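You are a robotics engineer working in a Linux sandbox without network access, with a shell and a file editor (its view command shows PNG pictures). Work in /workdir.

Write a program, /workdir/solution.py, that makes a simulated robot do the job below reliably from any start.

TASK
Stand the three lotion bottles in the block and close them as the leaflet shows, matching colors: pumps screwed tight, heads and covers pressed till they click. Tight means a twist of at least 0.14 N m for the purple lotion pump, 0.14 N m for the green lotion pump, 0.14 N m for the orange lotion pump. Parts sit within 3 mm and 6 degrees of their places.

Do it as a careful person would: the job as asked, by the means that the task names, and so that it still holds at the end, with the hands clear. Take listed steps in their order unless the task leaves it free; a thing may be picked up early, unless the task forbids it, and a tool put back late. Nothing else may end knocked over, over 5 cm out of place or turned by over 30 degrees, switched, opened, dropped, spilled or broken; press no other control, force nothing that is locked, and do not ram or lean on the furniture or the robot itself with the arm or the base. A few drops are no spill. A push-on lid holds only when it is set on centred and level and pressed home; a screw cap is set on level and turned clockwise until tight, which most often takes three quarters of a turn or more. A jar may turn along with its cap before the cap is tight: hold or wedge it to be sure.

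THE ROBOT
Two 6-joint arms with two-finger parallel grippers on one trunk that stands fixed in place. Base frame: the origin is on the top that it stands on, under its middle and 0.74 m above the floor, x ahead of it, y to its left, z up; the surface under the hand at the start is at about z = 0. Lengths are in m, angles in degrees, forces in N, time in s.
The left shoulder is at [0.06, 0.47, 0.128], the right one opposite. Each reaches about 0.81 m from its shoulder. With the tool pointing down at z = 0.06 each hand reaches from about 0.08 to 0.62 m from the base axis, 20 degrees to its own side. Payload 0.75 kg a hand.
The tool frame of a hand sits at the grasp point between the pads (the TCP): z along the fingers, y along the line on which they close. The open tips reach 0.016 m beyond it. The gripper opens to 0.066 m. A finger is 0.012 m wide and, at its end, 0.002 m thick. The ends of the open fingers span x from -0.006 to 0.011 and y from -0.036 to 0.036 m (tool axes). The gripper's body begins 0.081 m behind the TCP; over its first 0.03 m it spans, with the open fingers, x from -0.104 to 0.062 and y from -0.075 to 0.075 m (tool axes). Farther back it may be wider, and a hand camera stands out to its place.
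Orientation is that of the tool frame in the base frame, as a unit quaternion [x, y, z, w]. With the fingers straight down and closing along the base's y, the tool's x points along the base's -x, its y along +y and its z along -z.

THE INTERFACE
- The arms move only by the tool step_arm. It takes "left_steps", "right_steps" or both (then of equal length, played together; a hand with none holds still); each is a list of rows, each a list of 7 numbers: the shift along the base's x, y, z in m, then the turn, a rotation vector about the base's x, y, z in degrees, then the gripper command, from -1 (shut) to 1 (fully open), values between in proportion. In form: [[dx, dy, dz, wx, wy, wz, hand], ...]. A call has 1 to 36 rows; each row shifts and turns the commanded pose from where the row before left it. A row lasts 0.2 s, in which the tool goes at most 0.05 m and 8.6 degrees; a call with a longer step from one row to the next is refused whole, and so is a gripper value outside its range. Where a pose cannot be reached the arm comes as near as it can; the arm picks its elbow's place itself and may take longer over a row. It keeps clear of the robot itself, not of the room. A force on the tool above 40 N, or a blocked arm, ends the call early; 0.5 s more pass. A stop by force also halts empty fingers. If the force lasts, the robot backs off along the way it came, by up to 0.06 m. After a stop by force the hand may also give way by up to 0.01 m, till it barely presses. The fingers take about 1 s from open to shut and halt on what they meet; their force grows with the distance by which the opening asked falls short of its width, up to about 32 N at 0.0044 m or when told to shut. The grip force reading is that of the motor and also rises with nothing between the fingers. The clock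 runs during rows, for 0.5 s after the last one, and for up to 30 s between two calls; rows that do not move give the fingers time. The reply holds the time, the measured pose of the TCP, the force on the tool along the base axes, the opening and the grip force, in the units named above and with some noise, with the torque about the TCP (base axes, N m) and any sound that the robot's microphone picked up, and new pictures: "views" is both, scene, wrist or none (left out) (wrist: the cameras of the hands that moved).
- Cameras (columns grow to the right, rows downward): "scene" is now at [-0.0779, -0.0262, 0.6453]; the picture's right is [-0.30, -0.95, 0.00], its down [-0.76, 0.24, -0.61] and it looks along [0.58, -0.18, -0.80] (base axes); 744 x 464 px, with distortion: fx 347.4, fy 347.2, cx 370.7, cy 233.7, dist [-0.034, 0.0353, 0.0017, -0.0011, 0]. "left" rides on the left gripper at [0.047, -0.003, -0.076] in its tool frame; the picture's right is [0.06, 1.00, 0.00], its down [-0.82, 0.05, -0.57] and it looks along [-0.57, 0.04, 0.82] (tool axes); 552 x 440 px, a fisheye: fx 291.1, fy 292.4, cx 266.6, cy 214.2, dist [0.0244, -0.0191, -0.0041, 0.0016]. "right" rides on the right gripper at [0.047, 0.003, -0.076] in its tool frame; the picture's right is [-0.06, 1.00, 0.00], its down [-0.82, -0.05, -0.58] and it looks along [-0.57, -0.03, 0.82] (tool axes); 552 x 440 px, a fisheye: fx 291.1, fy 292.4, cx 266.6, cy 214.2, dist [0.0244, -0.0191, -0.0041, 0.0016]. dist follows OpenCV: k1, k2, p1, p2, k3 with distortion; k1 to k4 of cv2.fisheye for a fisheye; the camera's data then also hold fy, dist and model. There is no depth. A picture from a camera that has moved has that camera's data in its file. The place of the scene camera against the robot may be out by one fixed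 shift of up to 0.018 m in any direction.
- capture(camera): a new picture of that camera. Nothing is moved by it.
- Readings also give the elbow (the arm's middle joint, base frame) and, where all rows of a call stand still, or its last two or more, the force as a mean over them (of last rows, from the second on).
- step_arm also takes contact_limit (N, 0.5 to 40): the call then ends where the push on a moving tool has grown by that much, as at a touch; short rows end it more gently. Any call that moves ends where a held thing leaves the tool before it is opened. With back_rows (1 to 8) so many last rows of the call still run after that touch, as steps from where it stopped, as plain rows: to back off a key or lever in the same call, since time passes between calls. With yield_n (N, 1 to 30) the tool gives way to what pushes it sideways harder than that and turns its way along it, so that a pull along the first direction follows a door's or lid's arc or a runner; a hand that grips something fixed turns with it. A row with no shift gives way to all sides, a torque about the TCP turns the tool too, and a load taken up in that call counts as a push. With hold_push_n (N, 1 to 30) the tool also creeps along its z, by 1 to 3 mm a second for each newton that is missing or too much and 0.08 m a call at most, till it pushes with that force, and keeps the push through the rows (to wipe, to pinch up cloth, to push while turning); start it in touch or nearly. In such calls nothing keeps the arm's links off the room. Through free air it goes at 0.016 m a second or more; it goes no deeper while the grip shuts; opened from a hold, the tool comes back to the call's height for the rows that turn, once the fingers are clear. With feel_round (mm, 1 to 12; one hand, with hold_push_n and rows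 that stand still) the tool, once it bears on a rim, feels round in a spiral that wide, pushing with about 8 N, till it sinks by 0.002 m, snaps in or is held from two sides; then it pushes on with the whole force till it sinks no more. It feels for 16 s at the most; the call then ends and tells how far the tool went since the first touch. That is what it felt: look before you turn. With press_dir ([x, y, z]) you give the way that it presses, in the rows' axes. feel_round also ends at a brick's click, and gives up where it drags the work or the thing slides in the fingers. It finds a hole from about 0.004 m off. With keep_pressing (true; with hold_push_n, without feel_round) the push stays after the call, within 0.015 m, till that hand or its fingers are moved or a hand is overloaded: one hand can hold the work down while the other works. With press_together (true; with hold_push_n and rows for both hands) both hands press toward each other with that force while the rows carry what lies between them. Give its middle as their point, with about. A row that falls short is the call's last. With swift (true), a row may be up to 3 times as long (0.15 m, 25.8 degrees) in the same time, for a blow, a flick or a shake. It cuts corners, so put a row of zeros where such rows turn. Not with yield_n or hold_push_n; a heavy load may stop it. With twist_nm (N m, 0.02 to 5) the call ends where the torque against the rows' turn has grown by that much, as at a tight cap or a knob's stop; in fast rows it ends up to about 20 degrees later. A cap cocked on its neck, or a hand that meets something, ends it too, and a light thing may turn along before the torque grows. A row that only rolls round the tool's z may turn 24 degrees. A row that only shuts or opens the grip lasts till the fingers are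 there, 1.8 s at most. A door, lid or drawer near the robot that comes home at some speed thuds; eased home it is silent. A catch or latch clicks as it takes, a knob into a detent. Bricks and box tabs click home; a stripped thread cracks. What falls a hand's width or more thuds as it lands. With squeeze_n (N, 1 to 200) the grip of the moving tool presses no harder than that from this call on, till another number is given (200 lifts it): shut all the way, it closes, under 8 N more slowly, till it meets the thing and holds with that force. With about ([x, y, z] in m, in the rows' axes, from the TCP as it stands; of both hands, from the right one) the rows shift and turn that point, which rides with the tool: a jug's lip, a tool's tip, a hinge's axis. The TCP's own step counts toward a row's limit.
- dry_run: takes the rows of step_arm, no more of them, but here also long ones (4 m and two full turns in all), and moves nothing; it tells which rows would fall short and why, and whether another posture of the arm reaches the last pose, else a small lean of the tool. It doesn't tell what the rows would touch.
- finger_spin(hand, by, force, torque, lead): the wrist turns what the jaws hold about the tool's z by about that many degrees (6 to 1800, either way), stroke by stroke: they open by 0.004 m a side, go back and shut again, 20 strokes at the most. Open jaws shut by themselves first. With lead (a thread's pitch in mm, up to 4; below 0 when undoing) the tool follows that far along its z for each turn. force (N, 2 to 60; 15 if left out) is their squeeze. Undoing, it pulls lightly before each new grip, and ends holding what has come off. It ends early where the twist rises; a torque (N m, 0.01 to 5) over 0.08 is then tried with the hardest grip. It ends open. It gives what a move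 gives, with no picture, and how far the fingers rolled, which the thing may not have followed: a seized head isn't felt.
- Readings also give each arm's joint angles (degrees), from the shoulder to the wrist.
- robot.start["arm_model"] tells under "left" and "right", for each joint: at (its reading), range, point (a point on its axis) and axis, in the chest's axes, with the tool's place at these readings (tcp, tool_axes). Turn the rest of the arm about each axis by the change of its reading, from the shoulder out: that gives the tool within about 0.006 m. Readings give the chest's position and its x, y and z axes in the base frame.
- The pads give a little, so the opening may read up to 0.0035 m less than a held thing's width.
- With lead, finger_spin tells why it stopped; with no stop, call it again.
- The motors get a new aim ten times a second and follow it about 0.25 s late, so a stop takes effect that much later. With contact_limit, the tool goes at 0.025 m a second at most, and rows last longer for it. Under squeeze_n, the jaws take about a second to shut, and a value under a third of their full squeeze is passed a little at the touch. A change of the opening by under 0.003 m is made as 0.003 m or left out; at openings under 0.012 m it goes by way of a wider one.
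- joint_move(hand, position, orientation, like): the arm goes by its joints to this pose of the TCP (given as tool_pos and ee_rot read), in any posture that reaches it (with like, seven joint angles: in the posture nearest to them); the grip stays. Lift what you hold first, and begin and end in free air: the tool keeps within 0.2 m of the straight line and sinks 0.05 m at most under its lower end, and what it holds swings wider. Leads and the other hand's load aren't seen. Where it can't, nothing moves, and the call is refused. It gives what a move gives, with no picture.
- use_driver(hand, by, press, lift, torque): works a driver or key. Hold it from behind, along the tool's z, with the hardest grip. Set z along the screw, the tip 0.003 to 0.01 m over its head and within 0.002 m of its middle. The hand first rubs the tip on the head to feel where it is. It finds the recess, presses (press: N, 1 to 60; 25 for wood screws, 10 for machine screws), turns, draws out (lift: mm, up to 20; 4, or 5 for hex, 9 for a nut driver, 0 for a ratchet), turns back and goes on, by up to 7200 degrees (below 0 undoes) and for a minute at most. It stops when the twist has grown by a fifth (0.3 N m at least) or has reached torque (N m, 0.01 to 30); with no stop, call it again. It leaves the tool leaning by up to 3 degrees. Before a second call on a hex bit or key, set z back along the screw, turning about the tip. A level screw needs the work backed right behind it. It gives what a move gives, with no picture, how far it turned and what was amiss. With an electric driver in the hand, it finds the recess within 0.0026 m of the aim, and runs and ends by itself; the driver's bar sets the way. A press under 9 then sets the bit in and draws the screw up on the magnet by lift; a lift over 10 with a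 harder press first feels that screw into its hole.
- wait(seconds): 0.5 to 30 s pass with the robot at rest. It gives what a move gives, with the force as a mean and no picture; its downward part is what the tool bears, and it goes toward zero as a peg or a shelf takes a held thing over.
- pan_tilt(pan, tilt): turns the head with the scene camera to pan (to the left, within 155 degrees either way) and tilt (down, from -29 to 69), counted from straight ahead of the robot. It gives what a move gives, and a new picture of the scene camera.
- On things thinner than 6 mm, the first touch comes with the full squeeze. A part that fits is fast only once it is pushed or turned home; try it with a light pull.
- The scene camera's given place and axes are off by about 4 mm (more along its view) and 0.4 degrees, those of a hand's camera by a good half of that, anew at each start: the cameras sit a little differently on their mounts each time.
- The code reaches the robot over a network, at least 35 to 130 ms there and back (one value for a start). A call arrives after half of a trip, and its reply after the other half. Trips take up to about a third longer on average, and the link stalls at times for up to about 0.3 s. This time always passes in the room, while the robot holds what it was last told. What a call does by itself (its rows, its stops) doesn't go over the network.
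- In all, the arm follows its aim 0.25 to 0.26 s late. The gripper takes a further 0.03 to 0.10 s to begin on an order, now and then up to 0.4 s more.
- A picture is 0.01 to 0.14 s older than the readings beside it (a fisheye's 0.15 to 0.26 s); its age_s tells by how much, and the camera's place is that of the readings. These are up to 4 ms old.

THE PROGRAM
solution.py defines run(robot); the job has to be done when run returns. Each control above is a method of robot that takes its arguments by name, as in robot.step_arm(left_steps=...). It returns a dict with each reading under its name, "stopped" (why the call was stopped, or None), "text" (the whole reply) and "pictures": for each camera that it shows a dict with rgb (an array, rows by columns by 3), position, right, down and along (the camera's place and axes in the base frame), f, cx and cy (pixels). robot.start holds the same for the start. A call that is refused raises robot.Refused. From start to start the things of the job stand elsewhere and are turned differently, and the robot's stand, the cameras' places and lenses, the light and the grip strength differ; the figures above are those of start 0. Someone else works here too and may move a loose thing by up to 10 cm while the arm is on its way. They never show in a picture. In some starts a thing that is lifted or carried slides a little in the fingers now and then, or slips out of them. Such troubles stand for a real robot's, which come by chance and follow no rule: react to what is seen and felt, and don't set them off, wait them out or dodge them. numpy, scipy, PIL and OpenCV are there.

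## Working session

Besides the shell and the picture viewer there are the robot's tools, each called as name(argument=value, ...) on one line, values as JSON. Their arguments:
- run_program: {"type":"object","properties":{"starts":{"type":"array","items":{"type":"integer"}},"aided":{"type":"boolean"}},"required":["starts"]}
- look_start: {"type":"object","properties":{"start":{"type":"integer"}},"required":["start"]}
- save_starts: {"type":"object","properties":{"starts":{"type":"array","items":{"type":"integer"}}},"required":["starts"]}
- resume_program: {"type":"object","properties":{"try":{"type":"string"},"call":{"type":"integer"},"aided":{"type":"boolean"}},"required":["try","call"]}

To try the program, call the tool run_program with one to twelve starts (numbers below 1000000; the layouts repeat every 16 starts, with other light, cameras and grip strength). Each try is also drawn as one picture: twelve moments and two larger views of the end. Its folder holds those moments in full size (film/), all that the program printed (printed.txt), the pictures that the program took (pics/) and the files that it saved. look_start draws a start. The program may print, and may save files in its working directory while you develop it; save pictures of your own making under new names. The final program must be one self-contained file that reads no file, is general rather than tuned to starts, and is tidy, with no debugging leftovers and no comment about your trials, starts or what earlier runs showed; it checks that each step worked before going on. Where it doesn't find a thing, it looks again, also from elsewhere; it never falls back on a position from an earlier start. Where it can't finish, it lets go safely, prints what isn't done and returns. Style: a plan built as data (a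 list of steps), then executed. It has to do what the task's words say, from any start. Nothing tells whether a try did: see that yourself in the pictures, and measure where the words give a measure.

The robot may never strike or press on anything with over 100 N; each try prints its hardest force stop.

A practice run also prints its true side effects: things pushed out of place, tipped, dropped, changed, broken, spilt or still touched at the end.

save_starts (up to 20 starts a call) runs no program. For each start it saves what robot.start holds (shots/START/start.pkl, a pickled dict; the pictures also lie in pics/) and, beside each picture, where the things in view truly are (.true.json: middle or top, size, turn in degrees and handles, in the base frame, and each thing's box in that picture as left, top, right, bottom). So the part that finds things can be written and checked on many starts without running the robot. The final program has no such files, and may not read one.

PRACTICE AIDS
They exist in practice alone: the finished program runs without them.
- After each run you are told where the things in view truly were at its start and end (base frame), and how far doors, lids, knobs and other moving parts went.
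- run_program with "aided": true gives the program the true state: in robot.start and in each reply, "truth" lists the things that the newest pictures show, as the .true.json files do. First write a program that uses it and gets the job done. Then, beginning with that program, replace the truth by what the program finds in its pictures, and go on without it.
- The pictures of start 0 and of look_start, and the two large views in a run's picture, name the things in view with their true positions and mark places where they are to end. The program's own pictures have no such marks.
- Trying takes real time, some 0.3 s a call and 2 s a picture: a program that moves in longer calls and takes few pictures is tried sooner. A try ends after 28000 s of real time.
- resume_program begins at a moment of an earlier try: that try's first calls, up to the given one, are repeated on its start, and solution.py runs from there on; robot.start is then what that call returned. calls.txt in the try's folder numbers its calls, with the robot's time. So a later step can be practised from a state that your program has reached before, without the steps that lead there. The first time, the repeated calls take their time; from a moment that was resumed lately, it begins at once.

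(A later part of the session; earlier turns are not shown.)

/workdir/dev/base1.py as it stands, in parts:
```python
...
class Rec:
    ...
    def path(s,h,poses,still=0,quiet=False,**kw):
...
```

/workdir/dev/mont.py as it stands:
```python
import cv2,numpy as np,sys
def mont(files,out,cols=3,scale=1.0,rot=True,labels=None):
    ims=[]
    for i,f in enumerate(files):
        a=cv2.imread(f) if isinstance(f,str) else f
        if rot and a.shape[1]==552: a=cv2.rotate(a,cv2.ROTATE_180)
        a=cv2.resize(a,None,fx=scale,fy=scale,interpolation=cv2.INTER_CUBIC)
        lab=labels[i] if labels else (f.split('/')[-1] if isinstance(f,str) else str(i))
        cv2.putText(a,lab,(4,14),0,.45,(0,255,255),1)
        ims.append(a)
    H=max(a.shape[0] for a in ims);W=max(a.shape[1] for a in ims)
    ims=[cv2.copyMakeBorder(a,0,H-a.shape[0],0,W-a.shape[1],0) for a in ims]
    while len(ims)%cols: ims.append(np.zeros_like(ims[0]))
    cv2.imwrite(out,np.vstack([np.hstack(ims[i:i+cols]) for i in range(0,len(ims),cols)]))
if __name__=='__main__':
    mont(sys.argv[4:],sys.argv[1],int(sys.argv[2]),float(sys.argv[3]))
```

run_program(starts=[176,177,178,179,181,182,184,187,188,189,190,191])

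```text
start 176: the program ran to its end; ended at 1645 s after 621 calls; force stops 0; side effects: none; picture: runs/056_start176/film.png
truly, at the start (base frame, m): capping block middle [0.346, -0.01, 0.027], turned -90.0 degrees; purple lotion bottle middle [0.354, 0.173, 0.053], turned 0.0 degrees; green lotion bottle middle [0.25, 0.14, 0.053], turned 153.0 degrees; orange lotion bottle middle [0.455, 0.184, 0.053], turned 101.0 degrees; purple lotion pump middle [0.166, -0.206, 0.025], turned -126.0 degrees; purple pump head middle [0.206, -0.121, 0.019], turned 6.0 degrees; purple pump cover middle [0.508, -0.349, 0.015], turned -123.0 degrees; green lotion pump middle [0.429, -0.111, 0.025], turned -112.0 degrees; green pump head middle [0.187, 0.158, 0.019], turned 15.0 degrees; green pump cover middle [0.34, -0.339, 0.028], turned -132.0 degrees; orange lotion pump middle [0.336, -0.21, 0.066], turned -90.0 degrees; orange pump head middle [0.26, -0.088, 0.019], turned 154.0 degrees; orange pump cover middle [0.076, -0.173, 0.018], turned -45.0 degrees; white prep board middle [0.326, -0.01, 0.005], turned -90.0 degrees; pump rack middle [0.336, -0.21, 0.043], turned -90.0 degrees; capping leaflet middle [0.599, -0.013, 0.133], turned -89.0 degrees
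truly, at the end (base frame, m): capping block middle [0.347, -0.01, 0.027], turned -90.0 degrees; purple lotion bottle middle [0.355, 0.075, 0.063], turned -90.0 degrees; green lotion bottle middle [0.355, -0.01, 0.063], turned -90.0 degrees; orange lotion bottle middle [0.355, -0.095, 0.063], turned -89.0 degrees; purple lotion pump middle [0.355, 0.075, 0.081], turned -130.0 degrees; purple pump cover middle [0.355, 0.075, 0.127], turned -24.0 degrees; green lotion pump middle [0.355, -0.01, 0.081], turned -10.0 degrees; green pump cover middle [0.355, -0.01, 0.127], turned -93.0 degrees; orange lotion pump middle [0.355, -0.095, 0.081], turned 145.0 degrees; orange pump cover middle [0.355, -0.095, 0.127], turned -61.0 degrees; guest towel middle [0.296, -0.503, 0.019], its own corners [[0.24, -0.393, 0.003], [0.224, -0.532, 0.019], [0.186, -0.612, 0.007], [0.315, -0.406, 0.05]], 33% lying open; pump rack middle [0.336, -0.21, 0.043], turned -90.0 degrees
All three bottles are closed.

start 177: the program ran to its end; ended at 1486 s after 596 calls; force stops 0; side effects: none; picture: runs/056_start177/film.png
truly, at the start (base frame, m): capping block middle [0.386, 0.106, 0.027], turned 97.0 degrees; purple lotion bottle middle [0.336, 0.305, 0.053], turned -90.0 degrees; green lotion bottle middle [0.226, 0.277, 0.053], turned 169.0 degrees; orange lotion bottle middle [0.426, 0.281, 0.053], turned 176.0 degrees; purple lotion pump middle [0.186, -0.121, 0.025], turned -166.0 degrees; purple pump head middle [0.226, 0.048, 0.019], turned -74.0 degrees; purple pump cover middle [0.448, -0.234, 0.027], turned -9.0 degrees; green lotion pump middle [0.421, -0.11, 0.066], turned -90.0 degrees; green pump head middle [0.156, 0.278, 0.009], turned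 -64.0 degrees; green pump cover middle [0.339, -0.215, 0.028], turned 136.0 degrees; orange lotion pump middle [0.344, -0.078, 0.025], turned 166.0 degrees; orange pump head middle [0.268, 0.068, 0.019], turned 25.0 degrees; orange pump cover middle [0.259, -0.219, 0.028], turned 90.0 degrees; pump rack middle [0.336, -0.11, 0.043], turned -90.0 degrees; white prep board middle [0.326, 0.09, 0.005], turned -90.0 degrees; guest towel middle [0.296, -0.403, 0.019], its own corners [[0.24, -0.294, 0.003], [0.224, -0.432, 0.019], [0.186, -0.512, 0.007], [0.314, -0.306, 0.05]], 33% lying open
truly, at the end (base frame, m): capping block middle [0.387, 0.106, 0.027], turned 97.0 degrees; purple lotion bottle middle [0.389, 0.02, 0.063], turned 97.0 degrees; green lotion bottle middle [0.379, 0.105, 0.063], turned 97.0 degrees; orange lotion bottle middle [0.369, 0.189, 0.063], turned 97.0 degrees; purple lotion pump middle [0.389, 0.02, 0.081], turned -6.0 degrees; purple pump cover middle [0.389, 0.02, 0.127], turned 15.0 degrees; green lotion pump middle [0.379, 0.105, 0.081], turned -1.0 degrees; green pump cover middle [0.379, 0.105, 0.127], turned 63.0 degrees; orange lotion pump middle [0.369, 0.189, 0.081], turned 172.0 degrees; orange pump cover middle [0.369, 0.189, 0.127], turned 133.0 degrees; guest towel middle [0.296, -0.403, 0.019], its own corners [[0.24, -0.294, 0.003], [0.224, -0.432, 0.019], [0.186, -0.512, 0.007], [0.314, -0.306, 0.05]], 33% lying open; pump rack middle [0.337, -0.11, 0.043], turned -90.0 degrees; white prep board middle [0.326, 0.09, 0.005], turned -90.0 degrees
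All three bottles are closed.

start 178: the program ran to its end; ended at 1706 s after 651 calls; force stops 0; side effects: none; picture: runs/056_start178/film.png
truly, at the start (base frame, m): capping block middle [0.346, 0.09, 0.027], turned -90.0 degrees; purple lotion bottle middle [0.437, 0.162, 0.053], turned 11.0 degrees; green lotion bottle middle [0.237, 0.251, 0.053], turned 85.0 degrees; orange lotion bottle middle [0.455, 0.08, 0.053], turned -86.0 degrees; purple lotion pump middle [0.171, -0.166, 0.016], turned -177.0 degrees; purple pump head middle [0.175, -0.002, 0.019], turned -76.0 degrees; purple pump cover middle [0.39, -0.225, 0.027], turned 161.0 degrees; green lotion pump middle [0.412, -0.085, 0.028], turned 172.0 degrees; green pump head middle [0.145, 0.3, 0.009], turned -87.0 degrees; green pump cover middle [0.303, -0.234, 0.028], turned 138.0 degrees; orange lotion pump middle [0.336, -0.11, 0.066], turned -90.0 degrees; orange pump head middle [0.169, -0.045, 0.019], turned -135.0 degrees; orange pump cover middle [0.163, -0.301, 0.018], turned -83.0 degrees; pump rack middle [0.336, -0.11, 0.043], turned -90.0 degrees; white prep board middle [0.326, 0.09, 0.005], turned -90.0 degrees; capping leaflet middle [0.593, 0.09, 0.133], turned -90.0 degrees
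truly, at the end (base frame, m): capping block middle [0.347, 0.09, 0.027], turned -90.0 degrees; purple lotion bottle middle [0.355, 0.174, 0.063], turned -90.0 degrees; green lotion bottle middle [0.355, 0.089, 0.063], turned -90.0 degrees; orange lotion bottle middle [0.355, 0.004, 0.063], turned -90.0 degrees; purple lotion pump middle [0.355, 0.174, 0.081], turned 50.0 degrees; purple pump cover middle [0.355, 0.174, 0.127], turned -150.0 degrees; green lotion pump middle [0.355, 0.089, 0.081], turned -149.0 degrees; green pump cover middle [0.355, 0.089, 0.127], turned -162.0 degrees; orange lotion pump middle [0.356, 0.004, 0.081], turned 30.0 degrees; orange pump cover middle [0.356, 0.004, 0.127], turned 52.0 degrees; guest towel middle [0.296, -0.403, 0.019], its own corners [[0.24, -0.294, 0.003], [0.224, -0.432, 0.019], [0.186, -0.512, 0.007], [0.314, -0.306, 0.05]], 33% lying open; pump rack middle [0.337, -0.11, 0.043], turned -90.0 degrees; white prep board middle [0.326, 0.09, 0.005], turned -90.0 degrees
All three bottles are closed.

start 179: the program ran to its end; ended at 1656 s after 631 calls; force stops 0; side effects: none; picture: runs/056_start179/film.png
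truly, at the start (base frame, m): capping block middle [0.346, 0.14, 0.027], turned -90.0 degrees; purple lotion bottle middle [0.451, 0.33, 0.053], turned 24.0 degrees; green lotion bottle middle [0.1, 0.315, 0.021], turned 38.0 degrees; orange lotion bottle middle [0.451, 0.012, 0.053], turned -85.0 degrees; purple lotion pump middle [0.138, -0.053, 0.016], turned -89.0 degrees; purple pump head middle [0.273, 0.038, 0.019], turned -95.0 degrees; purple pump cover middle [0.378, -0.162, 0.027], turned -5.0 degrees; green lotion pump middle [0.436, 0.092, 0.025], turned 167.0 degrees; green pump head middle [0.137, 0.271, 0.009], turned -174.0 degrees; green pump cover middle [0.307, -0.184, 0.028], turned -32.0 degrees; orange lotion pump middle [0.432, 0.17, 0.025], turned -179.0 degrees; orange pump head middle [0.172, 0.016, 0.019], turned -12.0 degrees; orange pump cover middle [0.222, -0.182, 0.028], turned -136.0 degrees; white prep board middle [0.326, 0.14, 0.005], turned -90.0 degrees; pump rack middle [0.336, -0.06, 0.043], turned -90.0 degrees; guest towel middle [0.296, -0.353, 0.019], its own corners [[0.24, -0.244, 0.003], [0.224, -0.382, 0.019], [0.186, -0.462, 0.007], [0.314, -0.256, 0.05]], 33% lying open
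truly, at the end (base frame, m): capping block middle [0.346, 0.139, 0.027], turned -90.0 degrees; purple lotion bottle middle [0.355, 0.224, 0.063], turned -90.0 degrees; green lotion bottle middle [0.355, 0.139, 0.063], turned -90.0 degrees; orange lotion bottle middle [0.355, 0.055, 0.063], turned -90.0 degrees; purple lotion pump middle [0.355, 0.224, 0.081], turned -151.0 degrees; purple pump cover middle [0.355, 0.224, 0.127], turned 64.0 degrees; green lotion pump middle [0.355, 0.139, 0.081], turned 41.0 degrees; green pump cover middle [0.355, 0.139, 0.127], turned -24.0 degrees; orange lotion pump middle [0.355, 0.055, 0.081], turned 2.0 degrees; orange pump cover middle [0.355, 0.055, 0.127], turned -106.0 degrees; guest towel middle [0.296, -0.353, 0.019], its own corners [[0.24, -0.244, 0.003], [0.224, -0.382, 0.019], [0.186, -0.462, 0.007], [0.314, -0.256, 0.05]], 33% lying open; white prep board middle [0.326, 0.14, 0.005], turned -90.0 degrees; pump rack middle [0.336, -0.06, 0.043], turned -90.0 degrees; capping leaflet middle [0.602, 0.128, 0.133], turned -90.0 degrees
Looking again: the green pump is not where it should be.
All three bottles are closed.

start 181: the program ran to its end; ended at 1456 s after 564 calls; force stops 0; side effects: none; picture: runs/056_start181/film.png
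truly, at the start (base frame, m): capping block middle [0.346, 0.09, 0.027], turned -90.0 degrees; purple lotion bottle middle [0.441, 0.15, 0.053], turned -173.0 degrees; green lotion bottle middle [0.251, 0.305, 0.053], turned -90.0 degrees; orange lotion bottle middle [0.45, 0.302, 0.053], turned 127.0 degrees; purple lotion pump middle [0.225, -0.274, 0.015], turned -97.0 degrees; purple pump head middle [0.22, 0.141, 0.019], turned -21.0 degrees; purple pump cover middle [0.451, -0.271, 0.015], turned -176.0 degrees; green lotion pump middle [0.443, 0.207, 0.025], turned -146.0 degrees; green pump head middle [0.186, 0.276, 0.019], turned -33.0 degrees; green pump cover middle [0.371, -0.181, 0.027], turned -59.0 degrees; orange lotion pump middle [0.43, 0.028, 0.025], turned -136.0 degrees; orange pump head middle [0.253, 0.026, 0.019], turned 141.0 degrees; orange pump cover middle [0.179, -0.142, 0.028], turned 145.0 degrees; white prep board middle [0.326, 0.09, 0.005], turned -90.0 degrees; pump rack middle [0.336, -0.11, 0.043], turned -90.0 degrees; capping leaflet middle [0.599, 0.112, 0.133], turned -91.0 degrees
truly, at the end (base frame, m): capping block middle [0.347, 0.09, 0.027], turned -90.0 degrees; purple lotion bottle middle [0.355, 0.175, 0.063], turned -90.0 degrees; green lotion bottle middle [0.355, 0.09, 0.063], turned -90.0 degrees; orange lotion bottle middle [0.355, 0.005, 0.063], turned -90.0 degrees; purple lotion pump middle [0.355, 0.175, 0.081], turned 130.0 degrees; purple pump cover middle [0.355, 0.175, 0.127], turned -68.0 degrees; green lotion pump middle [0.355, 0.09, 0.081], turned 22.0 degrees; green pump cover middle [0.355, 0.09, 0.127], turned -74.0 degrees; orange lotion pump middle [0.355, 0.005, 0.081], turned -21.0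 degrees; orange pump cover middle [0.355, 0.005, 0.127], turned 138.0 degrees; guest towel middle [0.294, -0.401, 0.018], its own corners [[0.234, -0.288, 0.003], [0.224, -0.432, 0.018], [0.186, -0.512, 0.007], [0.309, -0.303, 0.039]], 34% lying open; pump rack middle [0.336, -0.11, 0.043], turned -90.0 degrees; white prep board middle [0.326, 0.09, 0.005], turned -90.0 degrees
All three bottles are closed.

start 182: the program ran to its end; ended at 2024 s after 794 calls; force stops 0; side effects: none; picture: runs/056_start182/film.png
truly, at the start (base frame, m): capping block middle [0.346, 0.09, 0.027], turned -90.0 degrees; purple lotion bottle middle [0.36, 0.271, 0.053], turned 85.0 degrees; green lotion bottle middle [0.217, 0.205, 0.053], turned -123.0 degrees; orange lotion bottle middle [0.437, 0.077, 0.053], turned -88.0 degrees; purple lotion pump middle [0.153, -0.074, 0.024], turned -138.0 degrees; purple pump head middle [0.242, 0.012, 0.019], turned -176.0 degrees; purple pump cover middle [0.483, -0.175, 0.027], turned -35.0 degrees; green lotion pump middle [0.435, -0.071, 0.025], turned 113.0 degrees; green pump head middle [0.155, 0.298, 0.009], turned -99.0 degrees; green pump cover middle [0.288, -0.178, 0.028], turned -90.0 degrees; orange lotion pump middle [0.434, 0.141, 0.025], turned -95.0 degrees; orange pump head middle [0.194, -0.019, 0.019], turned -63.0 degrees; orange pump cover middle [0.189, -0.213, 0.028], turned -117.0 degrees; white prep board middle [0.326, 0.09, 0.005], turned -90.0 degrees; pump rack middle [0.336, -0.11, 0.043], turned -90.0 degrees; capping leaflet middle [0.593, 0.09, 0.133], turned -90.0 degrees
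truly, at the end (base frame, m): capping block middle [0.347, 0.09, 0.027], turned -90.0 degrees; purple lotion bottle middle [0.355, 0.174, 0.063], turned -90.0 degrees; green lotion bottle middle [0.355, 0.089, 0.063], turned -90.0 degrees; orange lotion bottle middle [0.355, 0.005, 0.063], turned -90.0 degrees; purple lotion pump middle [0.355, 0.174, 0.081], turned -169.0 degrees; purple pump cover middle [0.355, 0.174, 0.127], turned 74.0 degrees; green lotion pump middle [0.355, 0.089, 0.081], turned -1.0 degrees; green pump cover middle [0.355, 0.089, 0.127], turned -108.0 degrees; orange lotion pump middle [0.355, 0.005, 0.081], turned -96.0 degrees; orange pump cover middle [0.356, 0.005, 0.127], turned -160.0 degrees; guest towel middle [0.296, -0.403, 0.019], its own corners [[0.24, -0.293, 0.003], [0.224, -0.432, 0.019], [0.186, -0.512, 0.007], [0.315, -0.306, 0.05]], 33% lying open; pump rack middle [0.337, -0.11, 0.043], turned -90.0 degrees; white prep board middle [0.326, 0.09, 0.005], turned -90.0 degrees
Looking again: the left hand could not be brought into place.
Looking again: the purple head does not sit right.
All three bottles are closed.

start 184: the program ran to its end; ended at 1751 s after 713 calls; force stops 0; side effects: none; picture: runs/056_start184/film.png
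truly, at the start (base frame, m): capping block middle [0.346, 0.09, 0.027], turned -90.0 degrees; purple lotion bottle middle [0.455, 0.192, 0.053], turned -22.0 degrees; green lotion bottle middle [0.107, 0.226, 0.021], turned 40.0 degrees; orange lotion bottle middle [0.414, 0.291, 0.053], turned 38.0 degrees; purple lotion pump middle [0.214, -0.25, 0.016], turned 31.0 degrees; purple pump head middle [0.264, 0.001, 0.019], turned 37.0 degrees; purple pump cover middle [0.328, -0.27, 0.015], turned 1.0 degrees; green lotion pump middle [0.314, -0.075, 0.025], turned 133.0 degrees; green pump head middle [0.141, 0.205, 0.009], turned -75.0 degrees; green pump cover middle [0.519, -0.206, 0.015], turned -97.0 degrees; orange lotion pump middle [0.421, 0.017, 0.025], turned -179.0 degrees; orange pump head middle [0.249, -0.044, 0.019], turned 34.0 degrees; orange pump cover middle [0.186, -0.071, 0.028], turned 52.0 degrees; white prep board middle [0.326, 0.09, 0.005], turned -90.0 degrees; pump rack middle [0.336, -0.11, 0.043], turned -90.0 degrees; capping leaflet middle [0.602, 0.099, 0.133], turned -90.0 degrees
truly, at the end (base frame, m): capping block middle [0.347, 0.089, 0.027], turned -90.0 degrees; purple lotion bottle middle [0.355, 0.174, 0.063], turned -90.0 degrees; green lotion bottle middle [0.355, 0.089, 0.063], turned -90.0 degrees; orange lotion bottle middle [0.355, 0.004, 0.063], turned -90.0 degrees; purple lotion pump middle [0.355, 0.174, 0.081], turned 84.0 degrees; purple pump cover middle [0.355, 0.174, 0.127], turned -149.0 degrees; green lotion pump middle [0.355, 0.089, 0.081], turned -161.0 degrees; green pump cover middle [0.355, 0.089, 0.127], turned -16.0 degrees; orange lotion pump middle [0.355, 0.004, 0.081], turned 50.0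 degrees; orange pump cover middle [0.356, 0.004, 0.127], turned 79.0 degrees; guest towel middle [0.296, -0.402, 0.019], its own corners [[0.241, -0.293, 0.003], [0.223, -0.433, 0.017], [0.185, -0.513, 0.007], [0.315, -0.306, 0.042]], 33% lying open; pump rack middle [0.337, -0.111, 0.043], turned -90.0 degrees; white prep board middle [0.326, 0.089, 0.005], turned -90.0 degrees
All three bottles are closed.

start 187: the program ran to its end; ended at 1867 s after 713 calls; force stops 0; side effects: none; picture: runs/056_start187/film.png
truly, at the start (base frame, m): capping block middle [0.369, 0.077, 0.027], turned -87.0 degrees; purple lotion bottle middle [0.319, 0.266, 0.053], turned 31.0 degrees; green lotion bottle middle [0.174, 0.311, 0.053], turned -132.0 degrees; orange lotion bottle middle [0.446, 0.296, 0.053], turned 147.0 degrees; purple lotion pump middle [0.184, -0.067, 0.025], turned -173.0 degrees; purple pump head middle [0.136, 0.004, 0.009], turned 135.0 degrees; purple pump cover middle [0.463, -0.269, 0.015], turned -2.0 degrees; green lotion pump middle [0.458, -0.092, 0.025], turned 173.0 degrees; green pump head middle [0.233, 0.251, 0.019], turned -50.0 degrees; green pump cover middle [0.298, -0.232, 0.028], turned 19.0 degrees; orange lotion pump middle [0.336, -0.11, 0.066], turned -90.0 degrees; orange pump head middle [0.276, 0.084, 0.019], turned 4.0 degrees; orange pump cover middle [0.127, -0.173, 0.016], turned -91.0 degrees; pump rack middle [0.336, -0.11, 0.043], turned -90.0 degrees; white prep board middle [0.326, 0.09, 0.005], turned -90.0 degrees; capping leaflet middle [0.593, 0.09, 0.133], turned -90.0 degrees
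truly, at the end (base frame, m): capping block middle [0.37, 0.077, 0.027], turned -87.0 degrees; purple lotion bottle middle [0.375, 0.162, 0.063], turned -88.0 degrees; green lotion bottle middle [0.379, 0.077, 0.063], turned -88.0 degrees; orange lotion bottle middle [0.382, -0.007, 0.063], turned -87.0 degrees; purple lotion pump middle [0.375, 0.162, 0.081], turned -136.0 degrees; purple pump cover middle [0.375, 0.162, 0.127], turned -103.0 degrees; green lotion pump middle [0.379, 0.077, 0.081], turned 7.0 degrees; green pump cover middle [0.379, 0.077, 0.127], turned -12.0 degrees; orange lotion pump middle [0.382, -0.007, 0.081], turned 101.0 degrees; orange pump cover middle [0.382, -0.007, 0.127], turned -112.0 degrees; guest towel middle [0.296, -0.403, 0.019], its own corners [[0.24, -0.293, 0.003], [0.224, -0.432, 0.019], [0.186, -0.512, 0.007], [0.315, -0.306, 0.05]], 33% lying open; pump rack middle [0.337, -0.11, 0.043], turned -90.0 degrees; white prep board middle [0.327, 0.09, 0.005], turned -90.0 degrees
Looking again: the green head is not where it should be.
All three bottles are closed.

start 188: the program ran to its end; ended at 1832 s after 723 calls; force stops 0; side effects: none; picture: runs/056_start188/film.png
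truly, at the start (base frame, m): capping block middle [0.346, -0.01, 0.027], turned -90.0 degrees; purple lotion bottle middle [0.454, 0.03, 0.053], turned -7.0 degrees; green lotion bottle middle [0.174, 0.163, 0.053], turned -149.0 degrees; orange lotion bottle middle [0.374, 0.21, 0.053], turned 175.0 degrees; purple lotion pump middle [0.157, -0.335, 0.029], turned -160.0 degrees; purple pump head middle [0.262, -0.111, 0.019], turned 14.0 degrees; purple pump cover middle [0.4, -0.33, 0.027], turned -99.0 degrees; green lotion pump middle [0.444, -0.124, 0.025], turned 111.0 degrees; green pump head middle [0.154, 0.234, 0.009], turned 94.0 degrees; green pump cover middle [0.467, -0.318, 0.027], turned -164.0 degrees; orange lotion pump middle [0.354, -0.155, 0.025], turned 87.0 degrees; orange pump head middle [0.272, 0.058, 0.019], turned -12.0 degrees; orange pump cover middle [0.181, -0.262, 0.028], turned 105.0 degrees; pump rack middle [0.336, -0.21, 0.043], turned -90.0 degrees; white prep board middle [0.326, -0.01, 0.005], turned -90.0 degrees; guest towel middle [0.296, -0.503, 0.019], its own corners [[0.24, -0.394, 0.003], [0.224, -0.532, 0.019], [0.186, -0.612, 0.007], [0.314, -0.406, 0.05]], 33% lying open
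truly, at the end (base frame, m): capping block middle [0.347, -0.01, 0.027], turned -90.0 degrees; purple lotion bottle middle [0.355, 0.074, 0.063], turned -90.0 degrees; green lotion bottle middle [0.355, -0.009, 0.063], turned -90.0 degrees; orange lotion bottle middle [0.355, -0.095, 0.063], turned -90.0 degrees; purple lotion pump middle [0.355, 0.074, 0.081], turned -169.0 degrees; purple pump cover middle [0.355, 0.074, 0.127], turned -18.0 degrees; green lotion pump middle [0.355, -0.009, 0.081], turned -116.0 degrees; green pump cover middle [0.355, -0.009, 0.127], turned -120.0 degrees; orange lotion pump middle [0.355, -0.095, 0.081], turned -82.0 degrees; orange pump cover middle [0.355, -0.095, 0.127], turned 94.0 degrees; guest towel middle [0.296, -0.503, 0.019], its own corners [[0.24, -0.394, 0.003], [0.224, -0.532, 0.019], [0.186, -0.612, 0.007], [0.314, -0.406, 0.05]], 33% lying open; pump rack middle [0.336, -0.21, 0.043], turned -90.0 degrees
Looking again: the orange bottle sits badly in the fingers.
All three bottles are closed.

start 189: the program ran to its end; ended at 1686 s after 631 calls; force stops 0; side effects: none; picture: runs/056_start189/film.png
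truly, at the start (base frame, m): capping block middle [0.316, 0.075, 0.027], turned -89.0 degrees; purple lotion bottle middle [0.433, 0.201, 0.053], turned 82.0 degrees; green lotion bottle middle [0.226, 0.248, 0.053], turned 79.0 degrees; orange lotion bottle middle [0.337, 0.264, 0.053], turned -160.0 degrees; purple lotion pump middle [0.168, -0.184, 0.025], turned -129.0 degrees; purple pump head middle [0.23, 0.074, 0.019], turned 78.0 degrees; purple pump cover middle [0.448, -0.219, 0.027], turned 76.0 degrees; green lotion pump middle [0.407, 0.057, 0.025], turned -169.0 degrees; green pump head middle [0.179, 0.324, 0.019], turned -148.0 degrees; green pump cover middle [0.311, -0.227, 0.028], turned -104.0 degrees; orange lotion pump middle [0.336, -0.11, 0.066], turned -90.0 degrees; orange pump head middle [0.195, -0.017, 0.019], turned 73.0 degrees; orange pump cover middle [0.177, -0.294, 0.018], turned 4.0 degrees; pump rack middle [0.336, -0.11, 0.043], turned -90.0 degrees; white prep board middle [0.326, 0.09, 0.005], turned -90.0 degrees; capping leaflet middle [0.593, 0.09, 0.133], turned -90.0 degrees
truly, at the end (base frame, m): capping block middle [0.316, 0.075, 0.027], turned -89.0 degrees; purple lotion bottle middle [0.323, 0.16, 0.063], turned -89.0 degrees; green lotion bottle middle [0.324, 0.075, 0.063], turned -89.0 degrees; orange lotion bottle middle [0.326, -0.009, 0.063], turned -89.0 degrees; purple lotion pump middle [0.323, 0.16, 0.081], turned 78.0 degrees; purple pump cover middle [0.323, 0.16, 0.127], turned -21.0 degrees; green lotion pump middle [0.324, 0.075, 0.081], turned 20.0 degrees; green pump cover middle [0.324, 0.075, 0.127], turned -130.0 degrees; orange lotion pump middle [0.326, -0.009, 0.081], turned 136.0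 degrees; orange pump cover middle [0.326, -0.009, 0.127], turned -99.0 degrees; guest towel middle [0.296, -0.403, 0.019], its own corners [[0.24, -0.293, 0.003], [0.224, -0.432, 0.019], [0.186, -0.512, 0.007], [0.312, -0.306, 0.044]], 33% lying open; pump rack middle [0.336, -0.11, 0.043], turned -90.0 degrees; white prep board middle [0.326, 0.09, 0.005], turned -90.0 degrees
Looking again: the purple cover is not where it should be.
All three bottles are closed.

start 190: the program ran to its end; ended at 1836 s after 696 calls; force stops 0; side effects: none; picture: runs/056_start190/film.png
truly, at the start (base frame, m): capping block middle [0.346, 0.09, 0.027], turned -90.0 degrees; purple lotion bottle middle [0.317, 0.269, 0.053], turned 176.0 degrees; green lotion bottle middle [0.2, 0.322, 0.053], turned -30.0 degrees; orange lotion bottle middle [0.446, 0.278, 0.053], turned -118.0 degrees; purple lotion pump middle [0.171, -0.184, 0.016], turned -153.0 degrees; purple pump head middle [0.261, 0.054, 0.019], turned -120.0 degrees; purple pump cover middle [0.425, -0.219, 0.027], turned 56.0 degrees; green lotion pump middle [0.464, -0.122, 0.025], turned 140.0 degrees; green pump head middle [0.15, 0.203, 0.009], turned 80.0 degrees; green pump cover middle [0.342, -0.216, 0.028], turned -54.0 degrees; orange lotion pump middle [0.447, -0.048, 0.025], turned 120.0 degrees; orange pump head middle [0.153, 0.001, 0.009], turned -49.0 degrees; orange pump cover middle [0.168, -0.271, 0.018], turned -139.0 degrees; white prep board middle [0.326, 0.09, 0.005], turned -90.0 degrees; pump rack middle [0.336, -0.11, 0.043], turned -90.0 degrees; capping leaflet middle [0.593, 0.09, 0.133], turned -90.0 degrees
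truly, at the end (base frame, m): capping block middle [0.347, 0.089, 0.027], turned -90.0 degrees; purple lotion bottle middle [0.355, 0.174, 0.063], turned -89.0 degrees; green lotion bottle middle [0.355, 0.09, 0.063], turned -90.0 degrees; orange lotion bottle middle [0.355, 0.004, 0.063], turned -90.0 degrees; purple lotion pump middle [0.355, 0.174, 0.081], turned 51.0 degrees; purple pump cover middle [0.355, 0.174, 0.127], turned 130.0 degrees; green lotion pump middle [0.355, 0.09, 0.081], turned 63.0 degrees; green pump cover middle [0.355, 0.09, 0.127], turned -72.0 degrees; orange lotion pump middle [0.355, 0.004, 0.081], turned 91.0 degrees; orange pump cover middle [0.356, 0.004, 0.127], turned -45.0 degrees; guest towel middle [0.296, -0.403, 0.019], its own corners [[0.24, -0.294, 0.003], [0.224, -0.432, 0.019], [0.186, -0.512, 0.007], [0.314, -0.306, 0.05]], 33% lying open; pump rack middle [0.337, -0.11, 0.043], turned -90.0 degrees; white prep board middle [0.327, 0.09, 0.005], turned -90.0 degrees
Looking again: the green pump is not where it should be.
All three bottles are closed.

start 191: the program ran to its end; ended at 1594 s after 620 calls; force stops 0; side effects: none; picture: runs/056_start191/film.png
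truly, at the start (base frame, m): capping block middle [0.35, 0.121, 0.027], turned -73.0 degrees; purple lotion bottle middle [0.336, 0.305, 0.053], turned -90.0 degrees; green lotion bottle middle [0.17, 0.302, 0.053], turned -159.0 degrees; orange lotion bottle middle [0.407, 0.309, 0.053], turned 24.0 degrees; purple lotion pump middle [0.179, -0.159, 0.025], turned 160.0 degrees; purple pump head middle [0.147, -0.027, 0.009], turned 134.0 degrees; purple pump cover middle [0.471, -0.185, 0.027], turned 55.0 degrees; green lotion pump middle [0.417, -0.062, 0.025], turned 177.0 degrees; green pump head middle [0.18, 0.212, 0.019], turned -39.0 degrees; green pump cover middle [0.371, -0.194, 0.027], turned -84.0 degrees; orange lotion pump middle [0.309, -0.069, 0.025], turned -136.0 degrees; orange pump head middle [0.278, 0.284, 0.019], turned -8.0 degrees; orange pump cover middle [0.245, -0.235, 0.028], turned -94.0 degrees; pump rack middle [0.336, -0.11, 0.043], turned -90.0 degrees; white prep board middle [0.326, 0.09, 0.005], turned -90.0 degrees; capping leaflet middle [0.602, 0.105, 0.133], turned -90.0 degrees
truly, at the end (base frame, m): capping block middle [0.351, 0.121, 0.027], turned -73.0 degrees; purple lotion bottle middle [0.334, 0.204, 0.063], turned -73.0 degrees; green lotion bottle middle [0.358, 0.124, 0.063], turned -73.0 degrees; orange lotion bottle middle [0.383, 0.041, 0.063], turned -73.0 degrees; purple lotion pump middle [0.334, 0.204, 0.081], turned 47.0 degrees; purple pump cover middle [0.334, 0.204, 0.127], turned 88.0 degrees; green lotion pump middle [0.358, 0.124, 0.081], turned 29.0 degrees; green pump cover middle [0.358, 0.124, 0.127], turned -160.0 degrees; orange lotion pump middle [0.383, 0.041, 0.081], turned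 29.0 degrees; orange pump cover middle [0.383, 0.041, 0.127], turned -53.0 degrees; guest towel middle [0.296, -0.403, 0.019], its own corners [[0.24, -0.294, 0.003], [0.224, -0.432, 0.019], [0.186, -0.512, 0.007], [0.314, -0.306, 0.05]], 33% lying open; pump rack middle [0.336, -0.11, 0.043], turned -90.0 degrees; white prep board middle [0.326, 0.09, 0.005], turned -90.0 degrees
All three bottles are closed.
```

```bash
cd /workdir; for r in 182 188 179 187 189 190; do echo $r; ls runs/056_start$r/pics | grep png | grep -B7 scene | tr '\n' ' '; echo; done
```

```text
182
000_left.png 000_right.png 000_scene.png 005_scene.png -- 065_right.png 071_left.png 075_left.png 092_left.png 095_left.png 100_left.png 106_left.png 109_scene.png -- 535_left.png 537_left.png 553_left.png 570_left.png 577_left.png 579_left.png 589_left.png 591_scene.png -- 781_right.png 783_right.png 790_right.png 793_left.png 800_left.png 803_left.png 812_left.png 814_scene.png 
188
000_left.png 000_right.png 000_scene.png 005_scene.png -- 094_left.png 097_left.png 106_left.png 108_left.png 122_left.png 123_left.png 129_left.png 132_scene.png -- 660_right.png 662_right.png 674_right.png 691_right.png 697_right.png 699_right.png 716_right.png 736_scene.png 
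179
000_left.png 000_right.png 000_scene.png 005_scene.png -- 196_left.png 206_left.png 211_left.png 219_left.png 223_left.png 232_left.png 238_left.png 241_scene.png -- 581_left.png 583_left.png 595_left.png 610_left.png 620_left.png 623_left.png 633_left.png 646_scene.png 
187
000_left.png 000_right.png 000_scene.png 005_scene.png -- 462_left.png 470_left.png 475_right.png 481_right.png 484_right.png 495_right.png 498_left.png 501_scene.png -- 666_left.png 668_left.png 681_left.png 692_right.png 698_right.png 700_right.png 710_right.png 726_scene.png 
189
000_left.png 000_right.png 000_scene.png 005_scene.png -- 449_left.png 459_left.png 461_left.png 467_left.png 469_left.png 482_left.png 495_right.png 498_scene.png -- 593_right.png 595_right.png 609_right.png 623_right.png 629_right.png 631_right.png 640_right.png 643_scene.png 
190
000_left.png 000_right.png 000_scene.png 005_scene.png -- 360_left.png 365_right.png 367_right.png 374_right.png 377_right.png 391_right.png 394_left.png 398_scene.png -- 637_right.png 639_right.png 651_right.png 668_right.png 674_right.png 676_right.png 691_right.png 709_scene.png 
```

View /workdir/runs/056_start182/film.png

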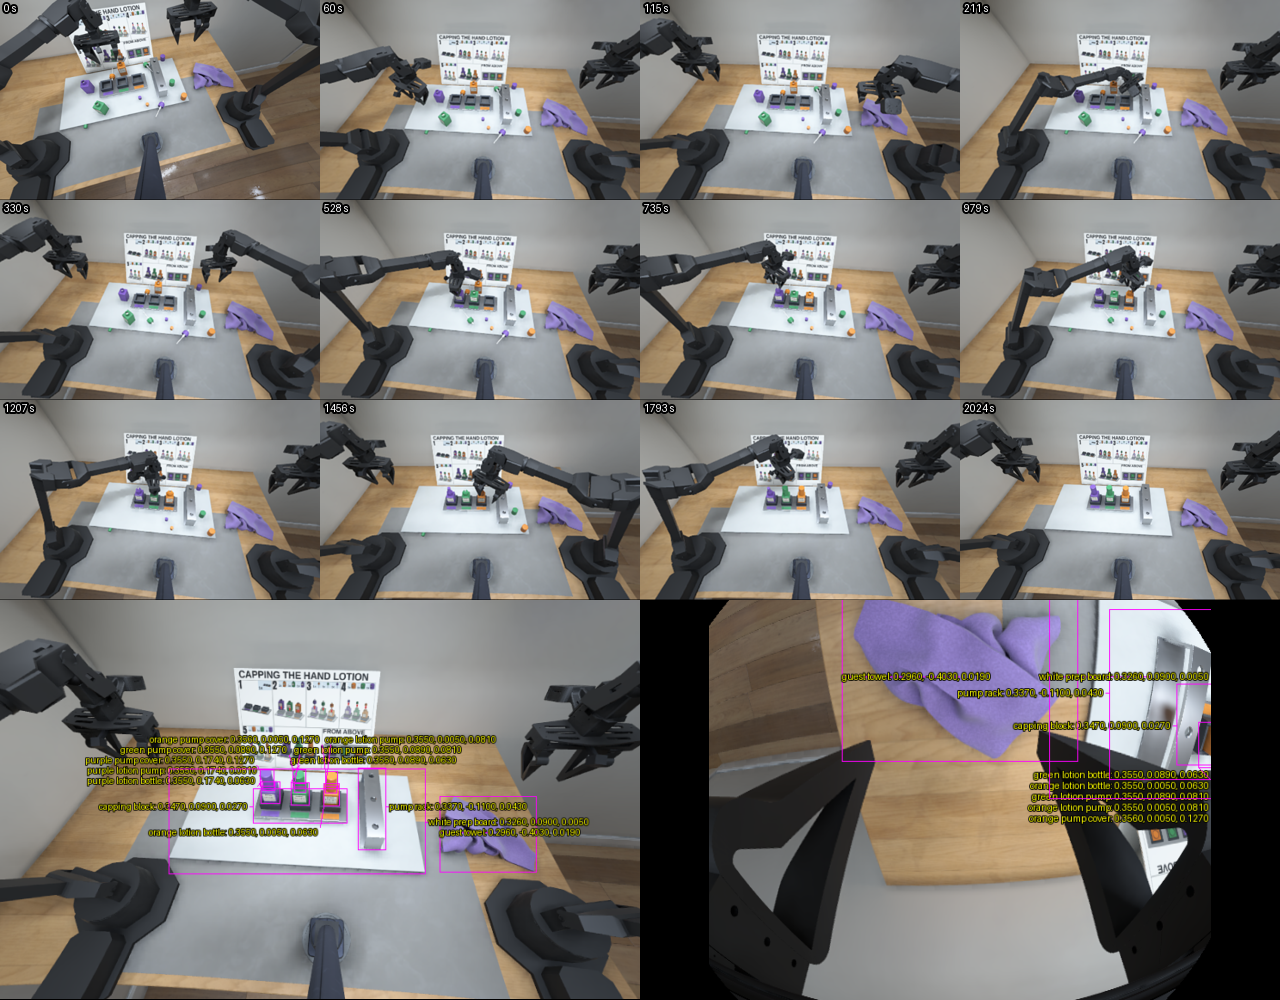

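```bash
cd /workdir && ls runs/056_start182/pics | grep png | awk -F_ '$1>640 && $1<720' | tr '\n' ' '; python3 dev/mont.py tmp/m.png 4 0.7 runs/056_start182/pics/{100_left,106_left,579_left,589_left}.png runs/056_start188/pics/{108_left,122_left,123_left,129_left}.png runs/056_start179/pics/238_left.png runs/056_start187/pics/498_left.png runs/056_start189/pics/495_right.png runs/056_start190/pics/394_left.png; python3 - <<'EOF'
import sys; sys.path.insert(0,'dev')
import cv2
from mont import mont
ims, labs = [], []
for r, n in ((179,241),(187,501),(189,498),(190,398)):
    for k in (5, n):
        ims.append(cv2.imread(f"runs/056_start{r}/pics/{k:03d}_scene.png")[170:360, 170:560]); labs.append(f"{r} {k}")
mont(ims, "tmp/m2.png", 2, 1.5, rot=False, labels=labs)
EOF
```

```text
647_left.png 649_left.png 656_left.png 659_left.png 667_left.png 669_left.png 679_left.png 692_right.png 698_right.png 700_right.png 713_right.png 
```

View /workdir/tmp/m.png

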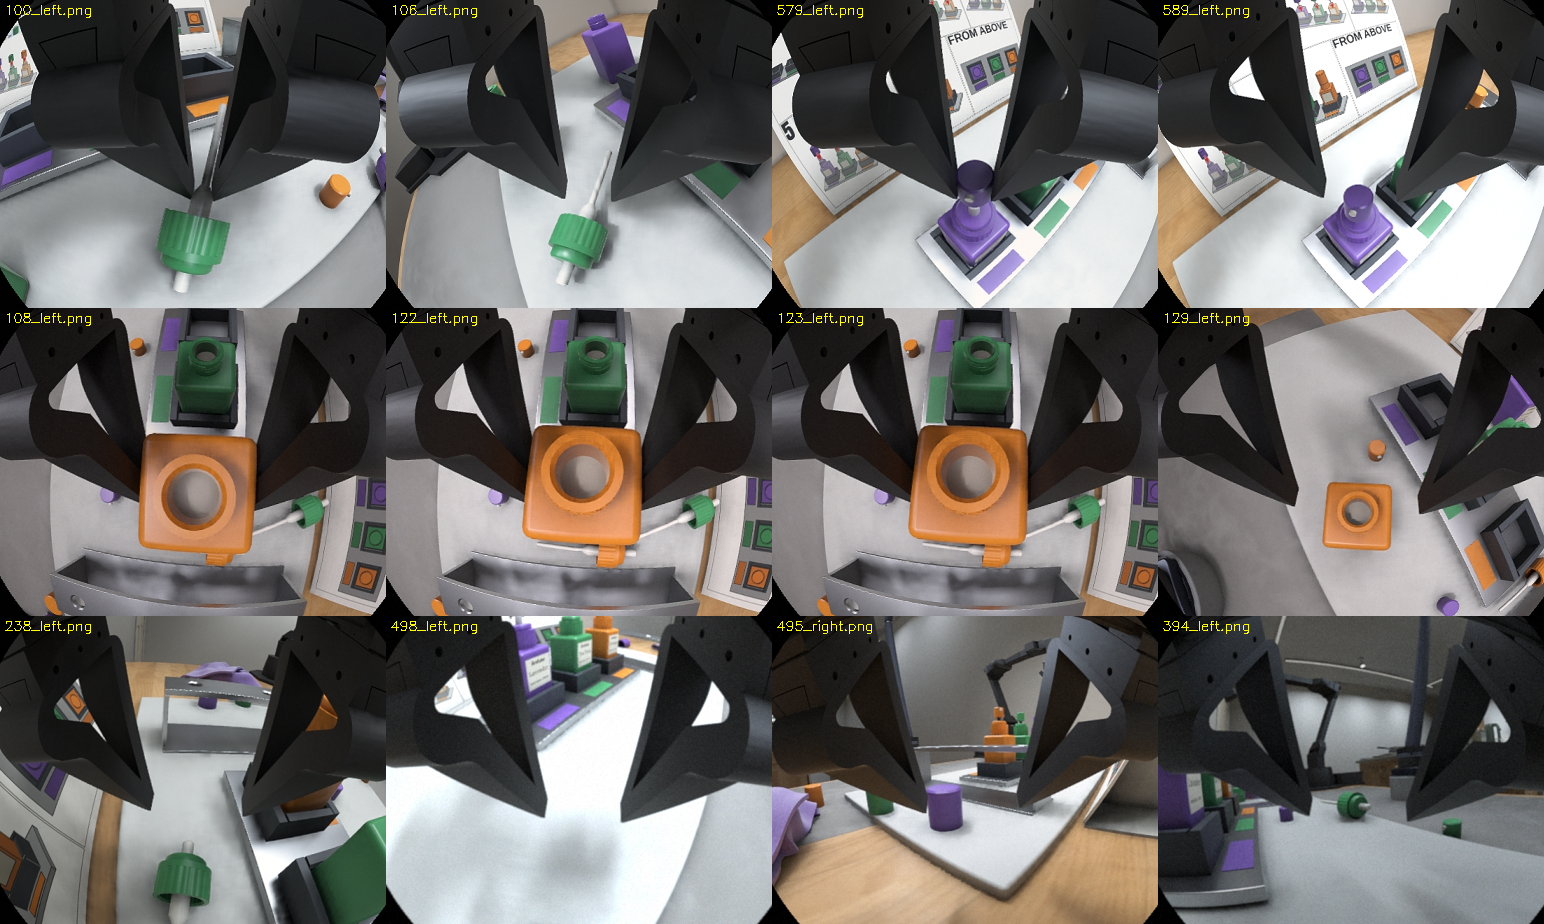

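View /workdir/tmp/m2.png

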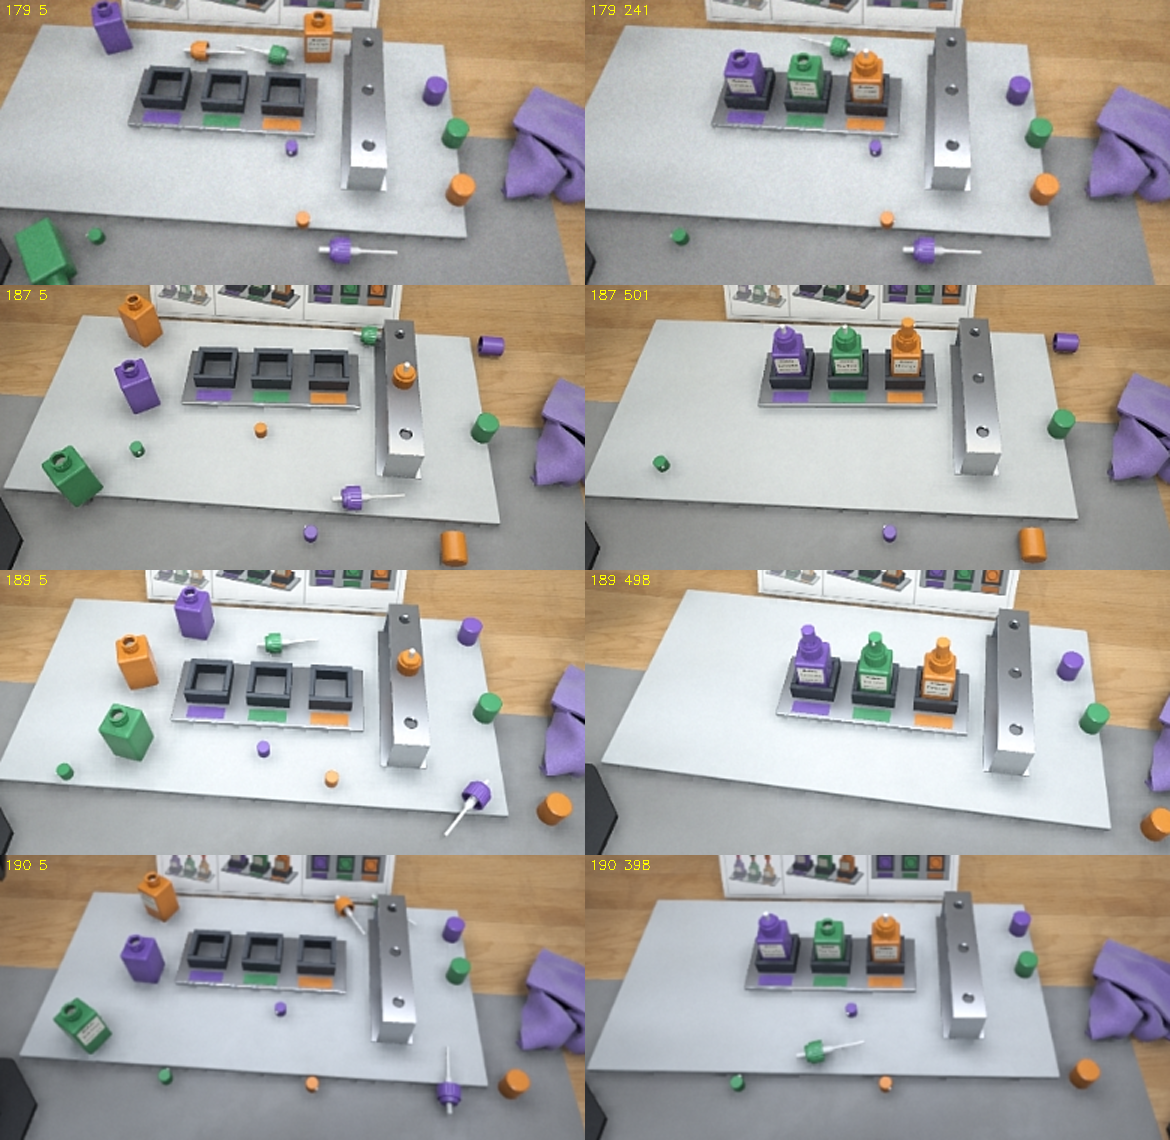

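```bash
cd /workdir && cmp solution.py tmp/final_055.py && echo same && python3 -c "import ast;ast.parse(open('solution.py').read());print('parses')" && wc -l solution.py
```

```text
same
parses
2170 solution.py
```

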